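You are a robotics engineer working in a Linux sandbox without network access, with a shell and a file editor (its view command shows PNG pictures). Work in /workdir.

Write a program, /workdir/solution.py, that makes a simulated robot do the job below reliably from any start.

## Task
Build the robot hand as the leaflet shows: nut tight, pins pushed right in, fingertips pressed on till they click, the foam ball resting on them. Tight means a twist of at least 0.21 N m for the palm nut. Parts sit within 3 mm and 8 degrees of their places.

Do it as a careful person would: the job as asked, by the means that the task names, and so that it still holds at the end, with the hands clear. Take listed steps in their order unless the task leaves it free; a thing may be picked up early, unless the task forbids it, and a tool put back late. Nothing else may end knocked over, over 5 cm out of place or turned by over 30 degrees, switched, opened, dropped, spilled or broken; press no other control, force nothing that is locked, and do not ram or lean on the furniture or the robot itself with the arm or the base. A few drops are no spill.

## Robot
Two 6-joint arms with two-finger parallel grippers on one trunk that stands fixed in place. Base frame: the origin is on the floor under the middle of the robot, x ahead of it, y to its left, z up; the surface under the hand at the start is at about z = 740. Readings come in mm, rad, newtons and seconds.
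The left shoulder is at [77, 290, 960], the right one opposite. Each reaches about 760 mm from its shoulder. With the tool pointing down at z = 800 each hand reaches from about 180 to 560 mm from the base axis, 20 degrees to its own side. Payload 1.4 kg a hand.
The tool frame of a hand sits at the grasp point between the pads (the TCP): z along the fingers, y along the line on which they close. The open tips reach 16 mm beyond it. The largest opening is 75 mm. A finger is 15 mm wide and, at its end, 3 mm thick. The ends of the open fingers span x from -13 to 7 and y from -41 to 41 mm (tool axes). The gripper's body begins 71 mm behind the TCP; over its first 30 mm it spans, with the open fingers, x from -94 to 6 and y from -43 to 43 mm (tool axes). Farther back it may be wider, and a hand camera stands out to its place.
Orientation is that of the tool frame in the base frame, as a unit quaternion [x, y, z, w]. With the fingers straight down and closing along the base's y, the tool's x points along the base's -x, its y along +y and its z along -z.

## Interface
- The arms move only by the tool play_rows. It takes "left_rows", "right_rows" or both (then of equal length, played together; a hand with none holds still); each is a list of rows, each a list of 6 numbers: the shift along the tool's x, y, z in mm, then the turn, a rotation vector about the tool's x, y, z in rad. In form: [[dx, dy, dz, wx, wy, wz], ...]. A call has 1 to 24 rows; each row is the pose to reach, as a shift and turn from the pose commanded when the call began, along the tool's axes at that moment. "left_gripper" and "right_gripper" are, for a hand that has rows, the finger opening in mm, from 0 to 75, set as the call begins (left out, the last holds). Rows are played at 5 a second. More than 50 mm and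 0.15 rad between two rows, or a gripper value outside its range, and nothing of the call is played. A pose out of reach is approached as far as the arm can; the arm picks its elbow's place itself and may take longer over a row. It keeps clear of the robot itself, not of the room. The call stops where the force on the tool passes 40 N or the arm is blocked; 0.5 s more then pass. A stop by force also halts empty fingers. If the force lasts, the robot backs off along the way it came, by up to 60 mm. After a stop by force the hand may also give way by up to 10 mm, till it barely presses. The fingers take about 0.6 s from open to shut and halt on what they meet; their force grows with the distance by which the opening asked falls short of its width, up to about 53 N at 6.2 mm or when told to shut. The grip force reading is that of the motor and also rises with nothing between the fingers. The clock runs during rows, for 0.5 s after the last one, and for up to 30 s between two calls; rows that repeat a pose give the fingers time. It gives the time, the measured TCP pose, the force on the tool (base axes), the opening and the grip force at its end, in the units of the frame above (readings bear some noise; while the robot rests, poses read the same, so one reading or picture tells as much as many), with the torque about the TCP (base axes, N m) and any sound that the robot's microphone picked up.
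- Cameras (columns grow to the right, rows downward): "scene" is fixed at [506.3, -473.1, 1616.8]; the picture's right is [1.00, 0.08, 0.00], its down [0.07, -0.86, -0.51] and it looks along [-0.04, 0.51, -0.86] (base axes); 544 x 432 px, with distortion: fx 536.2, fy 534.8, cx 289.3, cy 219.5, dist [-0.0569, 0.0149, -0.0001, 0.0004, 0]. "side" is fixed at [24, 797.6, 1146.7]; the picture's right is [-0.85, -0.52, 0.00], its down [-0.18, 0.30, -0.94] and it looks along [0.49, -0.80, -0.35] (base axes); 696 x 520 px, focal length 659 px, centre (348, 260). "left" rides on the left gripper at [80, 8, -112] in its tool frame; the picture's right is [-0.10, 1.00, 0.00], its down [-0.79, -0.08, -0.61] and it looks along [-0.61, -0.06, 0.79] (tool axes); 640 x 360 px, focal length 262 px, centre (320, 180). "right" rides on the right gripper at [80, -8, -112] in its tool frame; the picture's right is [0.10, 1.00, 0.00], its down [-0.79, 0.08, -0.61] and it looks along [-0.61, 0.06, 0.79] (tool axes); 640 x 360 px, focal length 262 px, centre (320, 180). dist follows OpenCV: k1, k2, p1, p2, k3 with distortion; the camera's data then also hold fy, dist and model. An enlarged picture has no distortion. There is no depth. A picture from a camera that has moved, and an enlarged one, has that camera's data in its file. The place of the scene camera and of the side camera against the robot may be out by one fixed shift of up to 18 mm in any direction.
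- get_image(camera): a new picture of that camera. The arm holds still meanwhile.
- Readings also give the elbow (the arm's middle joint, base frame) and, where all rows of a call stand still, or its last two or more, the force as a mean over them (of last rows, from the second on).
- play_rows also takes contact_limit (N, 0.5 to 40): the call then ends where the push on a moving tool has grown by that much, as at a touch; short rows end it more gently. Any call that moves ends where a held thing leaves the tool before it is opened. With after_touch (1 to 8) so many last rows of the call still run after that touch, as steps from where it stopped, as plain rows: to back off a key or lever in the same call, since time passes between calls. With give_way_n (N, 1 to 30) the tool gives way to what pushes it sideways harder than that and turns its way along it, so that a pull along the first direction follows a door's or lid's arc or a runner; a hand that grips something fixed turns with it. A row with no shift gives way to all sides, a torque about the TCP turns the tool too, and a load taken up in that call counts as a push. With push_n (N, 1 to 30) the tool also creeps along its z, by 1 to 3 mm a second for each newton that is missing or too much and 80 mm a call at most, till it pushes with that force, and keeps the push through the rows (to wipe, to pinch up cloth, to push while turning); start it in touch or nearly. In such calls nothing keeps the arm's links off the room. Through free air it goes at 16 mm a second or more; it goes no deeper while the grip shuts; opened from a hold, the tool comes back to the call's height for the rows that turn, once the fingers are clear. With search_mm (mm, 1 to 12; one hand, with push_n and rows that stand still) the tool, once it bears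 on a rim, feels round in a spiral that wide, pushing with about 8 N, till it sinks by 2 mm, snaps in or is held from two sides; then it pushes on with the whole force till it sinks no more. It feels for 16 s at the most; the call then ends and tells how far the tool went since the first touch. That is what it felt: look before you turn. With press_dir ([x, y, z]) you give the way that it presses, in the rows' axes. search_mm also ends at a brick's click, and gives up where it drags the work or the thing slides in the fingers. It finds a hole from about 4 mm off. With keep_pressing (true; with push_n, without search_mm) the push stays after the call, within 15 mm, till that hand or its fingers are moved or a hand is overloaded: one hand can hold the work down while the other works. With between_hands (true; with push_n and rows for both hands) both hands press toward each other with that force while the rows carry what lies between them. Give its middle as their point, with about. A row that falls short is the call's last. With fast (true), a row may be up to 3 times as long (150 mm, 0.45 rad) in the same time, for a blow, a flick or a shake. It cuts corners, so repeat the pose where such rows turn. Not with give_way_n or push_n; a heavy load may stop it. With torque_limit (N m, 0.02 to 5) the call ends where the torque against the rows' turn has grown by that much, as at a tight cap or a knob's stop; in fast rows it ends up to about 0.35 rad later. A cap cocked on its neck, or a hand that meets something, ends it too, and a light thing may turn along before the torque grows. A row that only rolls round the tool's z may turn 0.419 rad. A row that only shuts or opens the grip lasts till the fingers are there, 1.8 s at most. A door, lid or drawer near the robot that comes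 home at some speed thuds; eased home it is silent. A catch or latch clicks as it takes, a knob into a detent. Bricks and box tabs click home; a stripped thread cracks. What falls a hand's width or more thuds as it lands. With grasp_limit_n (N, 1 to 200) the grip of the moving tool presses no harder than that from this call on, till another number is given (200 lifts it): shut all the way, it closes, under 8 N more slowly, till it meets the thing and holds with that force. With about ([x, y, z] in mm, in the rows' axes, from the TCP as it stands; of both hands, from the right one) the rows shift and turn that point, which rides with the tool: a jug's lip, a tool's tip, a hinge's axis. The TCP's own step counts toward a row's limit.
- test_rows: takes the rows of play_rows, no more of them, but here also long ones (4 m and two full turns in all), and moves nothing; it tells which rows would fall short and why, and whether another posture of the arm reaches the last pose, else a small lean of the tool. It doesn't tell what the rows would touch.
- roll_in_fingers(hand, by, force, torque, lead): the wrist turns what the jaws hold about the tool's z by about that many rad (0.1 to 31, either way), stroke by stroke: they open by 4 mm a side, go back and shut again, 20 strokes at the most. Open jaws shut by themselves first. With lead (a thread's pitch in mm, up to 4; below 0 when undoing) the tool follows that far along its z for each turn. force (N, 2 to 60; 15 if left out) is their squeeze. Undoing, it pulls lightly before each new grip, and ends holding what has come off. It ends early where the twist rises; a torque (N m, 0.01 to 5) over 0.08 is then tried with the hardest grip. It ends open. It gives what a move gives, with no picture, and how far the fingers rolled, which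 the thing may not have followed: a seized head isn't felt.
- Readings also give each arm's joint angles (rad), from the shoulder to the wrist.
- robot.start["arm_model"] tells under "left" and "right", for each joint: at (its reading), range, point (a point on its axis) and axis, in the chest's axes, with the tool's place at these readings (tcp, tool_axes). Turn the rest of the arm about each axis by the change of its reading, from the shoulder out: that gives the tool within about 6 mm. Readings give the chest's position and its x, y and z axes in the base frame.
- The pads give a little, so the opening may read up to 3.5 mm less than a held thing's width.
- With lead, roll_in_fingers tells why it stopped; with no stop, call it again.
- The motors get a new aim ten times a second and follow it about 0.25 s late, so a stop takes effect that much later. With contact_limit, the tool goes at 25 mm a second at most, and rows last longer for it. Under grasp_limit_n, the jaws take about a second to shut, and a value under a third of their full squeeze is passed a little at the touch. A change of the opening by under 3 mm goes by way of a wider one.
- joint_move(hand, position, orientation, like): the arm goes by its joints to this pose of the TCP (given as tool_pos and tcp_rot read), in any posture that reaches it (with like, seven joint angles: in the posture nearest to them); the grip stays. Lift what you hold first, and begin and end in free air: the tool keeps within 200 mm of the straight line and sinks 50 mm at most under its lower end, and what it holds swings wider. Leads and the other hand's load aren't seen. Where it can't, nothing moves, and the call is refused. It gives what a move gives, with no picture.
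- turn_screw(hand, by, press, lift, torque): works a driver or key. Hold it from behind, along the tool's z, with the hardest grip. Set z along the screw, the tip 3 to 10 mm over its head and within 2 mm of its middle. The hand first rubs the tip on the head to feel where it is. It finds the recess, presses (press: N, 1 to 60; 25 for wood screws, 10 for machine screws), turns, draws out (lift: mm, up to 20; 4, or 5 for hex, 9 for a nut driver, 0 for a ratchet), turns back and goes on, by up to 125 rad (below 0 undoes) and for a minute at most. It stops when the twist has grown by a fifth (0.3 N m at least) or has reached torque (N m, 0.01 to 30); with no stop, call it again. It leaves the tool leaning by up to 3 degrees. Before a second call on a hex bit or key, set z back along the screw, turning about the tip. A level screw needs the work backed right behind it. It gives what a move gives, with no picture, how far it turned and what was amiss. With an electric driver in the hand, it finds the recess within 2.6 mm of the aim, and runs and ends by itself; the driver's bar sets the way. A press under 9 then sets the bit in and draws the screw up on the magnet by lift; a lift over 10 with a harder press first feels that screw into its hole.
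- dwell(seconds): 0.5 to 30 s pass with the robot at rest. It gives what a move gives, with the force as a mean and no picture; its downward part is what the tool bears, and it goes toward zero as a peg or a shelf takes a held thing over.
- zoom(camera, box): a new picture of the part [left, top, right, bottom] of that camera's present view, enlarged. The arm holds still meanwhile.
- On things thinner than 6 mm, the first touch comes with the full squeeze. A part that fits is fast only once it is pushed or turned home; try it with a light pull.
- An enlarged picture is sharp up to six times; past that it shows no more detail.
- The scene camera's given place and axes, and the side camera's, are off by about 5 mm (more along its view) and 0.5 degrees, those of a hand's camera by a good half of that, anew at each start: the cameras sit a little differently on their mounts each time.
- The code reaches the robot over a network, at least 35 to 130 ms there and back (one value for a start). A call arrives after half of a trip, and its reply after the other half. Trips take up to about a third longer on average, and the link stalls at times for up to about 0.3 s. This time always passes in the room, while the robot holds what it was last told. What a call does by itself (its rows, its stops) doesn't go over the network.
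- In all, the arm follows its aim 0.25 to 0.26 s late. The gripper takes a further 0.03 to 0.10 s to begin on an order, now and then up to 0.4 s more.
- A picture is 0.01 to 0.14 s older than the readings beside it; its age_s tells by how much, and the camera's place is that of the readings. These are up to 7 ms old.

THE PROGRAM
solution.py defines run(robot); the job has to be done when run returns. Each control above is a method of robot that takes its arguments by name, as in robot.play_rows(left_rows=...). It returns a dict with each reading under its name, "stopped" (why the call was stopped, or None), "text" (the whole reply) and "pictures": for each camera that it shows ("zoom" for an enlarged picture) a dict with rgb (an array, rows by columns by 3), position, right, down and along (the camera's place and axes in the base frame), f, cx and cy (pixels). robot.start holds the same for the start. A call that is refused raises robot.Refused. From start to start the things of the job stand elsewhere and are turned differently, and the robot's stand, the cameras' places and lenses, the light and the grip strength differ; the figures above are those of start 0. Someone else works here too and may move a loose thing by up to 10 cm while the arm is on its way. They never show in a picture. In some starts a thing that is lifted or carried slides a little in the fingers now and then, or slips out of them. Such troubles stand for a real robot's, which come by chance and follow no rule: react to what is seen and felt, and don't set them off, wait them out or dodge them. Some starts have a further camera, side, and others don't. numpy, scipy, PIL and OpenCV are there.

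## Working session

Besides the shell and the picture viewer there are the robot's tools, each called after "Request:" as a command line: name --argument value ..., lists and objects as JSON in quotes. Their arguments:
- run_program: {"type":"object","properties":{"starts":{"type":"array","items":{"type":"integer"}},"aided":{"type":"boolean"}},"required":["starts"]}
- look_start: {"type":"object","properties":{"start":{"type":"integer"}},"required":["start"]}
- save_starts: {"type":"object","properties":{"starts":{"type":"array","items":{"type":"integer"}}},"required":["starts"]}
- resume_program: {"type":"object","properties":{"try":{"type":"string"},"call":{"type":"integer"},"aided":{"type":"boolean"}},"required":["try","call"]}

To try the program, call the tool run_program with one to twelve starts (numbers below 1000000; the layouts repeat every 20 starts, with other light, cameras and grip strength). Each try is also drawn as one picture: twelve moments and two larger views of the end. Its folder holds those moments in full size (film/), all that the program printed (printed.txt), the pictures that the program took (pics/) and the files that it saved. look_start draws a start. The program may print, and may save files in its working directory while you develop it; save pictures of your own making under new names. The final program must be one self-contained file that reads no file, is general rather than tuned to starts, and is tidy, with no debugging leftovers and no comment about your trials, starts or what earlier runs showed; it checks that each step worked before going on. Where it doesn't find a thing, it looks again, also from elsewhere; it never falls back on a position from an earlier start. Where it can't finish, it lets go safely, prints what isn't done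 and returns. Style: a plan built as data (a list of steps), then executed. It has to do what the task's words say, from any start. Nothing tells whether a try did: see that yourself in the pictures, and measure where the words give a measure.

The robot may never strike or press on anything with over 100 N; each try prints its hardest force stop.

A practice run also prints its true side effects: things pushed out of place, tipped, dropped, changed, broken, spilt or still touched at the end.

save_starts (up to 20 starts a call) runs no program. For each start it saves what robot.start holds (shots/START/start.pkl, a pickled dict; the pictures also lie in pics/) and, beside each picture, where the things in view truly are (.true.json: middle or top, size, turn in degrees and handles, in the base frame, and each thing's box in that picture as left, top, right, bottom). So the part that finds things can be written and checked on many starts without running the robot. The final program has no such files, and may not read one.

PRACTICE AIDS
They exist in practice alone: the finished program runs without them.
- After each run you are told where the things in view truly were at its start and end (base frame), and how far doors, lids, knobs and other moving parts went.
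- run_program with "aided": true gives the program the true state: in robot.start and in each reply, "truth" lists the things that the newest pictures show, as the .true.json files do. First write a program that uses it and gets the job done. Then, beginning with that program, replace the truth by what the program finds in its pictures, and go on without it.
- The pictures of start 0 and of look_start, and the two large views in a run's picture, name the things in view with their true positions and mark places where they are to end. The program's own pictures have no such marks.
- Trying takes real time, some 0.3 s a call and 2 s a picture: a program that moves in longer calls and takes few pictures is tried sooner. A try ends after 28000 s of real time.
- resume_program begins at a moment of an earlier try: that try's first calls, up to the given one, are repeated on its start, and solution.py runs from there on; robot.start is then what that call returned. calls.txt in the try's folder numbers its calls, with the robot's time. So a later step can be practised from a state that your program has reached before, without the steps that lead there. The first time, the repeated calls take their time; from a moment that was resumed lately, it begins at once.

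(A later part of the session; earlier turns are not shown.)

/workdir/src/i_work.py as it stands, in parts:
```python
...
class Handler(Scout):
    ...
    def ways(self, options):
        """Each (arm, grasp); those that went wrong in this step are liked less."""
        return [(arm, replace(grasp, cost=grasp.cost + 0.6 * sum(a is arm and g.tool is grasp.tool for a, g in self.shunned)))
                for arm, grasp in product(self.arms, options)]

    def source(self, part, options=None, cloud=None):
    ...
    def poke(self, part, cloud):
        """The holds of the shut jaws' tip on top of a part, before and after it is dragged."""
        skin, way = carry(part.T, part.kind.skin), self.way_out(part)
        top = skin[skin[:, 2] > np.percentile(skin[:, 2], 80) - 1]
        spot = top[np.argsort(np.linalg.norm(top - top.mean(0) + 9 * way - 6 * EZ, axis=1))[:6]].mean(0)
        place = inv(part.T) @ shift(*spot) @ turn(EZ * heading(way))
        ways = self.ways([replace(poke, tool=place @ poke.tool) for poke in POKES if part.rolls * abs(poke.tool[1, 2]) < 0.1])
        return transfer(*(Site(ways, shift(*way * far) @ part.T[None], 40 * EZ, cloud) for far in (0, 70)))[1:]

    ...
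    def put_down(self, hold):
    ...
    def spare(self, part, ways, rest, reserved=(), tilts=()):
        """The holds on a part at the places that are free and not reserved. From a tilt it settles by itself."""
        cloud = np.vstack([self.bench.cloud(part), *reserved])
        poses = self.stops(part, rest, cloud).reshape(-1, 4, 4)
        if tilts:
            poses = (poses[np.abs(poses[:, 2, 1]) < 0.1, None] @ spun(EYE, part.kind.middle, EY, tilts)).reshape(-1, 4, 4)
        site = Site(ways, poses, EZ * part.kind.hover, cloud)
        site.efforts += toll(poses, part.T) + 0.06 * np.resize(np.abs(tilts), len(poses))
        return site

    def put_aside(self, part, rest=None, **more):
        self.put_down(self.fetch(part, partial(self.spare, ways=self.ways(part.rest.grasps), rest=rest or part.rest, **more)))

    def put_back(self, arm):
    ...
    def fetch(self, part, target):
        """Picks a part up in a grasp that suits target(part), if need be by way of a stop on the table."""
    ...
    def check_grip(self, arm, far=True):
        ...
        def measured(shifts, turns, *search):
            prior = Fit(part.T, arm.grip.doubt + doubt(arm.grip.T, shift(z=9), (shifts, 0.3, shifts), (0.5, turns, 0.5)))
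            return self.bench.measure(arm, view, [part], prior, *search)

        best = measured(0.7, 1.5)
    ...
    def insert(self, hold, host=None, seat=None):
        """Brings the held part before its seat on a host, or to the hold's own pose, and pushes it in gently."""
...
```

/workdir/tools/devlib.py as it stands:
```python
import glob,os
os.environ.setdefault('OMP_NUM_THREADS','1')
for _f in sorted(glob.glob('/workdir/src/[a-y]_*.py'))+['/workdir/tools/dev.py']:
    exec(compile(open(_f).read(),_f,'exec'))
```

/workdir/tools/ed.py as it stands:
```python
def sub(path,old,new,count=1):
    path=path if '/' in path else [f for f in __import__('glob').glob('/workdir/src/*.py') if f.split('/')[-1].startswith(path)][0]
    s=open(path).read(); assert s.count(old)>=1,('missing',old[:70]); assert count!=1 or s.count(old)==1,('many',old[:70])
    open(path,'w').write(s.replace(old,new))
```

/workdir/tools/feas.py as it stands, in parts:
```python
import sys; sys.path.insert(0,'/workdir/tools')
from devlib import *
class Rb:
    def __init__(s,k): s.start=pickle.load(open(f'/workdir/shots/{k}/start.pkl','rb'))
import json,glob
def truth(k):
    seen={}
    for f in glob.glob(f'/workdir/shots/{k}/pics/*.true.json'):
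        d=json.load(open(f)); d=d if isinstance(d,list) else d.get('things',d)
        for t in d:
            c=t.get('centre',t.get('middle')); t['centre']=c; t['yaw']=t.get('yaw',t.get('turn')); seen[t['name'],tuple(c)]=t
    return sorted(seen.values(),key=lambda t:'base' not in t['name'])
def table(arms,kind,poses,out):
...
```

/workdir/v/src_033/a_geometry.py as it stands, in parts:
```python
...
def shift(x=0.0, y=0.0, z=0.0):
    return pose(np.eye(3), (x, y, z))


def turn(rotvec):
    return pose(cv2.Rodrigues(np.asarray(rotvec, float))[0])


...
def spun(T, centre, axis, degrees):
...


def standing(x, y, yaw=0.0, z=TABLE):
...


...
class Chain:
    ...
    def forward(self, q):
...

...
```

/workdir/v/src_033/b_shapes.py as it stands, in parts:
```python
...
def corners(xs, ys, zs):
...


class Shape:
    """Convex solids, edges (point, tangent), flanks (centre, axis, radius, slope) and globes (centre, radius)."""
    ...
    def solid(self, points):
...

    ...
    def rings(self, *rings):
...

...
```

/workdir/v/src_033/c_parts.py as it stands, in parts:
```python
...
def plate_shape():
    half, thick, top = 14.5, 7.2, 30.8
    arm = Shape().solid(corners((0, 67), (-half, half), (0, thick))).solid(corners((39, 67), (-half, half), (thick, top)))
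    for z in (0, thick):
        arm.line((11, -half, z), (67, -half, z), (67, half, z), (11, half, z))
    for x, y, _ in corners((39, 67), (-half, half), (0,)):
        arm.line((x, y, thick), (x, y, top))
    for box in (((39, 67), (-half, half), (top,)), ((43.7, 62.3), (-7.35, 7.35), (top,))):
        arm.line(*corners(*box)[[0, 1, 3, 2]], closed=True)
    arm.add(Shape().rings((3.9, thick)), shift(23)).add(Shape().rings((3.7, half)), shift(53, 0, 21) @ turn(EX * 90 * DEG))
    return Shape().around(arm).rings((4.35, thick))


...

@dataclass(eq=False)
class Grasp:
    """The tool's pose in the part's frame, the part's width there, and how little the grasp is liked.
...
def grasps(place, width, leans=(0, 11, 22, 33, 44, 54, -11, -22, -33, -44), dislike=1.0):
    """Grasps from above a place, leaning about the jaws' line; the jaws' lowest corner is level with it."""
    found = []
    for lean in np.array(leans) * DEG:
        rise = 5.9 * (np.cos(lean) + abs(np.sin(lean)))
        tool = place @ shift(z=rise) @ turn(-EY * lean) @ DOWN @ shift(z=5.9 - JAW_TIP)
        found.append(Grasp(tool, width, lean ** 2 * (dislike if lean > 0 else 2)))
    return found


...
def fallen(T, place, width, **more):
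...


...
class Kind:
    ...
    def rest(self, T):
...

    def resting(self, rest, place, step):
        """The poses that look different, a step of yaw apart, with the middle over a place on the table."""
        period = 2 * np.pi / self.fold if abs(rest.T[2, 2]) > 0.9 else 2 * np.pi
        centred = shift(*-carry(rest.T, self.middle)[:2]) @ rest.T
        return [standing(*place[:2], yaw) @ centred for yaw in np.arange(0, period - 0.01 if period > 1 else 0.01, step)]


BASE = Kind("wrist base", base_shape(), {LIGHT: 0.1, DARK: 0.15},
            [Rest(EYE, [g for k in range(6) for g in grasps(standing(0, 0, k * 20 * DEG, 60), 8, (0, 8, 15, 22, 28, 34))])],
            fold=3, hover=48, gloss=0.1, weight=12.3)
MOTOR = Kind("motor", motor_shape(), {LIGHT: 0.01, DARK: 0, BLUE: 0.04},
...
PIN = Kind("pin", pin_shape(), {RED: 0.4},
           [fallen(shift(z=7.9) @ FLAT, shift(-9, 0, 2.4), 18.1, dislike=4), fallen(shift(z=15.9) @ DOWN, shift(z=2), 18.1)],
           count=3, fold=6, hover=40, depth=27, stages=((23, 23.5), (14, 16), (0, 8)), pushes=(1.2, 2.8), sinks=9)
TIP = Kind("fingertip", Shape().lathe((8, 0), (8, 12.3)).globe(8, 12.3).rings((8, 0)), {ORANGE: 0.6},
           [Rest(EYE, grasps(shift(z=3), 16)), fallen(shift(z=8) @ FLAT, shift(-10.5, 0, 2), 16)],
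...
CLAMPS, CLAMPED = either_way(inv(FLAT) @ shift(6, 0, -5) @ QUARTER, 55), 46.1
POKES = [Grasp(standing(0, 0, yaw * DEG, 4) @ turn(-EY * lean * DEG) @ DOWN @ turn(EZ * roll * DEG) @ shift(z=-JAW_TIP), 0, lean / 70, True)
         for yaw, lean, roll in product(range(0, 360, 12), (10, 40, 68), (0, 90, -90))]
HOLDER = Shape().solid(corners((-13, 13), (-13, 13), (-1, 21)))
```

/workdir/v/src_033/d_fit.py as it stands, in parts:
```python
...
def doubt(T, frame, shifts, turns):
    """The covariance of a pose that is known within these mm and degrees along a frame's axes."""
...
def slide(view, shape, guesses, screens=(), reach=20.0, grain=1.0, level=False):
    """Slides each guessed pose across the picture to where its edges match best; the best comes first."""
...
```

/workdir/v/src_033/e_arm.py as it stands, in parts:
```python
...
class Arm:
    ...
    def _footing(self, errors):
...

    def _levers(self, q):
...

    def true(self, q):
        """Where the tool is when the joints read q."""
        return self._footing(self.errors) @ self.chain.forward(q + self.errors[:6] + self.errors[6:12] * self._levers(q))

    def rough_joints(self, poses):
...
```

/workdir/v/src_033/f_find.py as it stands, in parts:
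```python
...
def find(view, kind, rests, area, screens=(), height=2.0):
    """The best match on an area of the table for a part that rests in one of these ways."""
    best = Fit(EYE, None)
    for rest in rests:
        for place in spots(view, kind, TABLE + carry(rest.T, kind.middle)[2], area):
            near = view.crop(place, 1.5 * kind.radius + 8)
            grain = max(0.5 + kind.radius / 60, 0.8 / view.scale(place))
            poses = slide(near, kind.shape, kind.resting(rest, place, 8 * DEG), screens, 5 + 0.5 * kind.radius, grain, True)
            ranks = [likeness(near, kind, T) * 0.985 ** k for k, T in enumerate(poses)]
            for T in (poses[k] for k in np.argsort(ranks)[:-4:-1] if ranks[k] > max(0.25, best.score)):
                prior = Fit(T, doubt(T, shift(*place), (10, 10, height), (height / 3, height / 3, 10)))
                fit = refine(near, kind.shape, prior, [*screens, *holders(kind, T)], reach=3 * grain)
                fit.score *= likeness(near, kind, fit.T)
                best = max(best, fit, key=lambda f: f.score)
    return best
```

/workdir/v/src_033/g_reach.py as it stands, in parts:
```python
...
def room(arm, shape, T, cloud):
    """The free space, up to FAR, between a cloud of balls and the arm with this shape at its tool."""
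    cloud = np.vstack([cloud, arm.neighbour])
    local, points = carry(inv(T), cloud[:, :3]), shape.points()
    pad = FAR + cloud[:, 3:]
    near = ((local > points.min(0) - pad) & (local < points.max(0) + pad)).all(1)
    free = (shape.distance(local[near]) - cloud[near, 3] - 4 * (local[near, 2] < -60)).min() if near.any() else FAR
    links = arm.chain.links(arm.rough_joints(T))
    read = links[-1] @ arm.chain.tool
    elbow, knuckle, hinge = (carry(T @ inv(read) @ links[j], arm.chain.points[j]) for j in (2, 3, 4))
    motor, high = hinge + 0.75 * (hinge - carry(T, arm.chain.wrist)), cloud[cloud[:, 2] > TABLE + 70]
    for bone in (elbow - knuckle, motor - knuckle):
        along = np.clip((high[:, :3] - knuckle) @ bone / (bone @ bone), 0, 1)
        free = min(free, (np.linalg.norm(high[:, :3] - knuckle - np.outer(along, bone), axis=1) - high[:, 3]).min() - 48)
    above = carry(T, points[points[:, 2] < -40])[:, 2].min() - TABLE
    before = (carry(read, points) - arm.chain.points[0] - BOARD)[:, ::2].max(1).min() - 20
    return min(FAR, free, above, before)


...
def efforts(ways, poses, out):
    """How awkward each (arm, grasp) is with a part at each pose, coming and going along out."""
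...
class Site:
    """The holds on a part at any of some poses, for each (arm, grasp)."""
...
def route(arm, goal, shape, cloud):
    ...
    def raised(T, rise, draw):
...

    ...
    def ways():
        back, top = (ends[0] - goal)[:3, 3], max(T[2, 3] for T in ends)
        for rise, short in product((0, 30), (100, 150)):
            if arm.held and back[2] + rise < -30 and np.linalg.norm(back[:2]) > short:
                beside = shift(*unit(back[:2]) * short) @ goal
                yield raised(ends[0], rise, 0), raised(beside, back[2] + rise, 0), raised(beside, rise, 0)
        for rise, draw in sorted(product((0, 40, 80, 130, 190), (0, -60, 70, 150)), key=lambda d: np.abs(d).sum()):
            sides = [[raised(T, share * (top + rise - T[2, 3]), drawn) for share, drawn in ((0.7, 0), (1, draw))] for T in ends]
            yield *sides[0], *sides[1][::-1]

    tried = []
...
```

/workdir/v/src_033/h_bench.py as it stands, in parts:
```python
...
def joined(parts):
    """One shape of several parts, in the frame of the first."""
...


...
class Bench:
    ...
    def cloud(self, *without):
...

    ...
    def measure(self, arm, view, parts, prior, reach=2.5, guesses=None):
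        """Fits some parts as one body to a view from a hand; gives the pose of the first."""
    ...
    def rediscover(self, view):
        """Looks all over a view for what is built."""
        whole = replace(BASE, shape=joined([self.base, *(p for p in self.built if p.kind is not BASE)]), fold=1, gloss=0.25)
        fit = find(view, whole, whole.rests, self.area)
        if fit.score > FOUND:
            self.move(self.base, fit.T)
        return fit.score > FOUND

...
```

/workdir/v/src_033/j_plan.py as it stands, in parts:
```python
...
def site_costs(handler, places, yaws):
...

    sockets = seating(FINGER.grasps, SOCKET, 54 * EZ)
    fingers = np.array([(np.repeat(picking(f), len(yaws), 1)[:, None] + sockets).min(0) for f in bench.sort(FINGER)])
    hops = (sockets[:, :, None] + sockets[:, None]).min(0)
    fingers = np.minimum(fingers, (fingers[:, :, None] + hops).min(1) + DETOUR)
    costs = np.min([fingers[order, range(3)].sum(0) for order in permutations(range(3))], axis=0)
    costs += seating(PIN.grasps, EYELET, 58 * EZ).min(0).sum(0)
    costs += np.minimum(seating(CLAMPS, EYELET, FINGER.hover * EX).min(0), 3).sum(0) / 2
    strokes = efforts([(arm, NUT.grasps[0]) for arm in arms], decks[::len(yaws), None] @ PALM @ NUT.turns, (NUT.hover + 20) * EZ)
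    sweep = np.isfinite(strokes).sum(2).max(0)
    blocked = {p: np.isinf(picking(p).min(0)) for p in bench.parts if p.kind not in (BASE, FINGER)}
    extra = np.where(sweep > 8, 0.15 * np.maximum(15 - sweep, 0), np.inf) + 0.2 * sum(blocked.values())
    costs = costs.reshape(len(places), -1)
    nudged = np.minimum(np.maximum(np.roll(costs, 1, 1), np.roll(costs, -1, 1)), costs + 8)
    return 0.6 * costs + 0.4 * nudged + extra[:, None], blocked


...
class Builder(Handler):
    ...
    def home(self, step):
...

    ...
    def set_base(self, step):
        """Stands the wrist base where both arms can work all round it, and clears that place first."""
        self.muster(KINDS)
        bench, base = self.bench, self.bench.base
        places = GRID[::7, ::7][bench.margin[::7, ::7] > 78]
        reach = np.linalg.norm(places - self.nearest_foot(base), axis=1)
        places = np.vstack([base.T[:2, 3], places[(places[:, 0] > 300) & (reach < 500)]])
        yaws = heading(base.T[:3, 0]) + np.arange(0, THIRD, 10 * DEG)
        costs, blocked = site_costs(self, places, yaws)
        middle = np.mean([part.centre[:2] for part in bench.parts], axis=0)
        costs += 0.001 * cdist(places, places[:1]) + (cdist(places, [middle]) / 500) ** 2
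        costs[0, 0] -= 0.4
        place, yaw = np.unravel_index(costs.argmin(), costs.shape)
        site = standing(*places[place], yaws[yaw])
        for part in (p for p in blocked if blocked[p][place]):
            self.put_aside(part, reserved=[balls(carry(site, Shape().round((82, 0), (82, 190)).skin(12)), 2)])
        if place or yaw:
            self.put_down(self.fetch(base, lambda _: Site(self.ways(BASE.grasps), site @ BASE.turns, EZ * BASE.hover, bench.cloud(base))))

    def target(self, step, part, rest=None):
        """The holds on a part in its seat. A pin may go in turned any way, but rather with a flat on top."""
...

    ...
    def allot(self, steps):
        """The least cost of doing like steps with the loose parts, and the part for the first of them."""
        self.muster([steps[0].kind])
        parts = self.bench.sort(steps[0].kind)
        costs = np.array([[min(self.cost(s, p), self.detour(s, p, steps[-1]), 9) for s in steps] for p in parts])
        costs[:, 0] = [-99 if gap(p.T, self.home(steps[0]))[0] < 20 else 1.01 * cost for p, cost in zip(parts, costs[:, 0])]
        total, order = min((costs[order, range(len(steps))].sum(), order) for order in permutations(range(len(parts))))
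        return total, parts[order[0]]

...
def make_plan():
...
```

```bash
cd /workdir && python - <<'E'
import sys; sys.path.insert(0,'tools')
from ed import sub
sub('c_', """    arm = Shape().solid(corners((0, 67), (-half, half), (0, thick))).solid(corners((39, 67), (-half, half), (thick, top)))
""", """    arm = Shape().solid(corners((0, 67), (-half, half), (0, thick)))
    arm.solid(corners((39, 67), (-half, half), (thick, top)))
""")
sub('c_', """    arm.add(Shape().rings((3.9, thick)), shift(23)).add(Shape().rings((3.7, half)), shift(53, 0, 21) @ turn(EX * 90 * DEG))
""", """    arm.add(Shape().rings((3.9, thick)), shift(23))
    arm.add(Shape().rings((3.7, half)), shift(53, 0, 21) @ turn(EX * 90 * DEG))
""")
sub('c_', """        return [standing(*place[:2], yaw) @ centred for yaw in np.arange(0, period - 0.01 if period > 1 else 0.01, step)]
""", """        yaws = np.arange(0, period - 0.01, step) if period > 1 else [0.0]
        return [standing(*place[:2], yaw) @ centred for yaw in yaws]
""")
sub('c_', """            [Rest(EYE, [g for k in range(6) for g in grasps(standing(0, 0, k * 20 * DEG, 60), 8, (0, 8, 15, 22, 28, 34))])],
""", """            [Rest(EYE, [grasp for yaw in range(0, 120, 20)
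                        for grasp in grasps(standing(0, 0, yaw * DEG, 60), 8, (0, 8, 15, 22, 28, 34))])],
""")
sub('c_', """           [fallen(shift(z=7.9) @ FLAT, shift(-9, 0, 2.4), 18.1, dislike=4), fallen(shift(z=15.9) @ DOWN, shift(z=2), 18.1)],
""", """           [fallen(shift(z=7.9) @ FLAT, shift(-9, 0, 2.4), 18.1, dislike=4),
            fallen(shift(z=15.9) @ DOWN, shift(z=2), 18.1)],
""")
sub('c_', """POKES = [Grasp(standing(0, 0, yaw * DEG, 4) @ turn(-EY * lean * DEG) @ DOWN @ turn(EZ * roll * DEG) @ shift(z=-JAW_TIP), 0, lean / 70, True)
         for yaw, lean, roll in product(range(0, 360, 12), (10, 40, 68), (0, 90, -90))]
""", """POKES = [poking(*angles) for angles in product(range(0, 360, 12), (10, 40, 68), (0, 90, -90))]
""")
sub('c_', """@dataclass(eq=False)
class Rest:""", '''def poking(yaw, lean, roll):
    """The shut jaws with their tip just over a spot; the angles are in degrees."""
    tool = standing(0, 0, yaw * DEG, 4) @ turn(-EY * lean * DEG) @ DOWN @ turn(EZ * roll * DEG)
    return Grasp(tool @ shift(z=-JAW_TIP), 0, lean / 70, skew=True)


@dataclass(eq=False)
class Rest:''')
sub('e_', """        return self._footing(self.errors) @ self.chain.forward(q + self.errors[:6] + self.errors[6:12] * self._levers(q))
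""", """        sagged = q + self.errors[:6] + self.errors[6:12] * self._levers(q)
        return self._footing(self.errors) @ self.chain.forward(sagged)
""")
sub('f_', """            poses = slide(near, kind.shape, kind.resting(rest, place, 8 * DEG), screens, 5 + 0.5 * kind.radius, grain, True)
""", """            guesses = kind.resting(rest, place, 8 * DEG)
            poses = slide(near, kind.shape, guesses, screens, 5 + 0.5 * kind.radius, grain, level=True)
""")
sub('g_', """        free = min(free, (np.linalg.norm(high[:, :3] - knuckle - np.outer(along, bone), axis=1) - high[:, 3]).min() - 48)
""", """        apart = np.linalg.norm(high[:, :3] - knuckle - np.outer(along, bone), axis=1)
        free = min(free, (apart - high[:, 3]).min() - 48)
""")
sub('g_', """            sides = [[raised(T, share * (top + rise - T[2, 3]), drawn) for share, drawn in ((0.7, 0), (1, draw))] for T in ends]
            yield *sides[0], *sides[1][::-1]
""", """            up, down = ([raised(T, 0.7 * (top + rise - T[2, 3]), 0), raised(T, top + rise - T[2, 3], draw)]
                        for T in ends)
            yield *up, *down[::-1]
""")
sub('h_', """        whole = replace(BASE, shape=joined([self.base, *(p for p in self.built if p.kind is not BASE)]), fold=1, gloss=0.25)
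""", """        shape = joined([self.base, *(p for p in self.built if p.kind is not BASE)])
        whole = replace(BASE, shape=shape, fold=1, gloss=0.25)
""")
sub('i_', """        return [(arm, replace(grasp, cost=grasp.cost + 0.6 * sum(a is arm and g.tool is grasp.tool for a, g in self.shunned)))
                for arm, grasp in product(self.arms, options)]
""", """        found = []
        for arm, grasp in product(self.arms, options):
            failures = sum(a is arm and g.tool is grasp.tool for a, g in self.shunned)
            found.append((arm, replace(grasp, cost=grasp.cost + 0.6 * failures)))
        return found
""")
sub('i_', """        ways = self.ways([replace(poke, tool=place @ poke.tool) for poke in POKES if part.rolls * abs(poke.tool[1, 2]) < 0.1])
""", """        pokes = [poke for poke in POKES if not part.rolls or abs(poke.tool[1, 2]) < 0.1]
        ways = self.ways([replace(poke, tool=place @ poke.tool) for poke in pokes])
""")
sub('i_', """            poses = (poses[np.abs(poses[:, 2, 1]) < 0.1, None] @ spun(EYE, part.kind.middle, EY, tilts)).reshape(-1, 4, 4)
""", """            level = poses[np.abs(poses[:, 2, 1]) < 0.1]
            poses = (level[:, None] @ spun(EYE, part.kind.middle, EY, tilts)).reshape(-1, 4, 4)
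""")
sub('i_', """        self.put_down(self.fetch(part, partial(self.spare, ways=self.ways(part.rest.grasps), rest=rest or part.rest, **more)))
""", """        spare = partial(self.spare, ways=self.ways(part.rest.grasps), rest=rest or part.rest, **more)
        self.put_down(self.fetch(part, spare))
""")
sub('i_', """            prior = Fit(part.T, arm.grip.doubt + doubt(arm.grip.T, shift(z=9), (shifts, 0.3, shifts), (0.5, turns, 0.5)))
            return self.bench.measure(arm, view, [part], prior, *search)
""", """            slip = doubt(arm.grip.T, shift(z=9), (shifts, 0.3, shifts), (0.5, turns, 0.5))
            return self.bench.measure(arm, view, [part], Fit(part.T, arm.grip.doubt + slip), *search)
""")
sub('j_', """    strokes = efforts([(arm, NUT.grasps[0]) for arm in arms], decks[::len(yaws), None] @ PALM @ NUT.turns, (NUT.hover + 20) * EZ)
""", """    nuts = decks[::len(yaws), None] @ PALM @ NUT.turns
    strokes = efforts([(arm, NUT.grasps[0]) for arm in arms], nuts, (NUT.hover + 20) * EZ)
""")
sub('j_', """            self.put_down(self.fetch(base, lambda _: Site(self.ways(BASE.grasps), site @ BASE.turns, EZ * BASE.hover, bench.cloud(base))))
""", """            target = partial(Site, self.ways(BASE.grasps), site @ BASE.turns, EZ * BASE.hover)
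            self.put_down(self.fetch(base, lambda part: target(bench.cloud(part))))
""")
sub('j_', """        costs[:, 0] = [-99 if gap(p.T, self.home(steps[0]))[0] < 20 else 1.01 * cost for p, cost in zip(parts, costs[:, 0])]
""", """        seated = [gap(p.T, self.home(steps[0]))[0] < 20 for p in parts]
        costs[:, 0] = np.where(seated, -99, 1.01 * costs[:, 0])
""")
E
awk 'length>120 {print FILENAME": "FNR": "length": "$0}' src/*.py; cat src/[a-y]_*.py > /tmp/sol.py; python - <<'E'
import ast,sys,collections,re
src=open('/tmp/sol.py').read()
t=ast.parse(src)
names=collections.Counter(re.findall(r'[A-Za-z_]\w*',src))
for n in ast.walk(t):
    if isinstance(n,(ast.FunctionDef,ast.ClassDef)) and names[n.name]<2: print('unused',n.name)
    if isinstance(n,ast.Name) and isinstance(n.ctx,ast.Store) and names[n.id]<2: print('unused var',n.id)
    if isinstance(n,ast.alias) and names[(n.asname or n.name)]<2: print('unused import',n.name)
    if isinstance(n,ast.Attribute) and isinstance(n.ctx,ast.Store) and names[n.attr]<2: print('unused attr',n.attr)
print(len(src.splitlines()),len(src))
E
cat tools/stub.py; sed -n 1,60p tools/dry.py | head -30
```

```text
unused run
unused __post_init__
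2205 106657
import sys; sys.path.insert(0,'/workdir/tools')
from devlib import *
def run(robot): dev_run(robot)
"""kinematic dry run of the plan: perfect arm, perfect sight"""
import sys; sys.path.insert(0,'/workdir/tools')
import devlib
from feas import *
class Fake:
    class Refused(Exception): pass
    def __init__(s,k): s.start=Rb(k).start; s.r=dict(s.start); s.n=0; s.rows=0; s.turned=0; s.looks=0; s.cmd={}
    def play_rows(s,**k):
        s.n+=1; r=s.r=dict(s.r); r['stopped']=None; r['text']=r['heard']='click'
        side='left' if 'left_rows' in k else 'right'; s.rows+=len(k[side+'_rows'])
        T=s.cmd[side]=s.cmd.get(side,pose(Rotation.from_quat(r[side+'_tcp_rot']).as_matrix(),r[side+'_tool_pos']))@from_row(np.array(k[side+'_rows'][-1]))
        arm=s.w.arms[side=='right']; q=arm.chain.inverse(T); S=T
        if np.isnan(q).any() or (q<arm.chain.low).any() or (q>arm.chain.high).any(): print('   command out of reach',q.round(2).tolist(),s.w.todo[0].text)
        q0=q
        for _ in range(6): q0=q-arm.strain(q0,arm.load)
        T=arm.chain.forward(q0)
        if gap(S,T)[1]>.2: print('   lag',gap(S,T))
        r[side+'_tcp_rot']=Rotation.from_matrix(T[:3,:3]).as_quat(); r[side+'_tool_pos']=T[:3,3]; r['clock']=s.rows*.2+s.n*.6
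        g=k.get(side+'_gripper')
        if g is not None: r[side+'_grip_width']=g if g else s.w.way[1].width-1
        if 'torque_limit' in k: s.turned+=.14*len(k[side+'_rows'])
        r[side+'_torque']=[0,0,0.6 if s.turned>10 else 0.05]
        return r
def look(self,centre=None,radius=None): self.robot.looks=getattr(self.robot,'looks',0)+1; return Fit(self.T@self.camera,None)
Arm.look=look
Bench.measure=lambda self,arm,view,parts,prior,*a,**k:Fit(prior.T,prior.doubt,.9,100)
Scout.calibrate=lambda s,a:None
def dry(k,verbose=False,bench=None):
    r=Fake(k); w=r.w=Builder(r,make_plan()); w.todo=w.todo[1:]
    w.bench=bench or pickle.load(open(f'/workdir/v/bench_{k}.pkl','rb'))
```

```bash
cd /workdir && (time python tools/dry.py 3 2>&1 | tail -5) 2>&1 | cut -c1-200
```

```text
  pick foam ball r lean 22 open 70 cost 0.07 w=49 at [ 484.5 -270. ]
  press c479 aim 0 True at -0.1 side=[ 0.1 -0.1  0. ] push 0.7 F=[-0.7, 0.3, -0.4]
  insert r lean 22 open 70 cost 0.07 load=[-0.  -0.  -0.7] F=[-0.7, 0.3, -0.4]
  inspect foam ball 0.00
3 left 0 calls 487 looks 152 t 878 cpu 84

real	1m24.611s
user	1m24.316s
sys	0m0.144s
```

```bash
cd /workdir && cat src/[a-y]_*.py > solution.py && mkdir -p v/src_035 && cp src/*.py v/src_035/ && python -c "
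import solution; print(len(solution.make_plan()))" && grep -nE "open\(|pickle|import os|import sys|truth|/workdir" solution.py
```

```text
26
```

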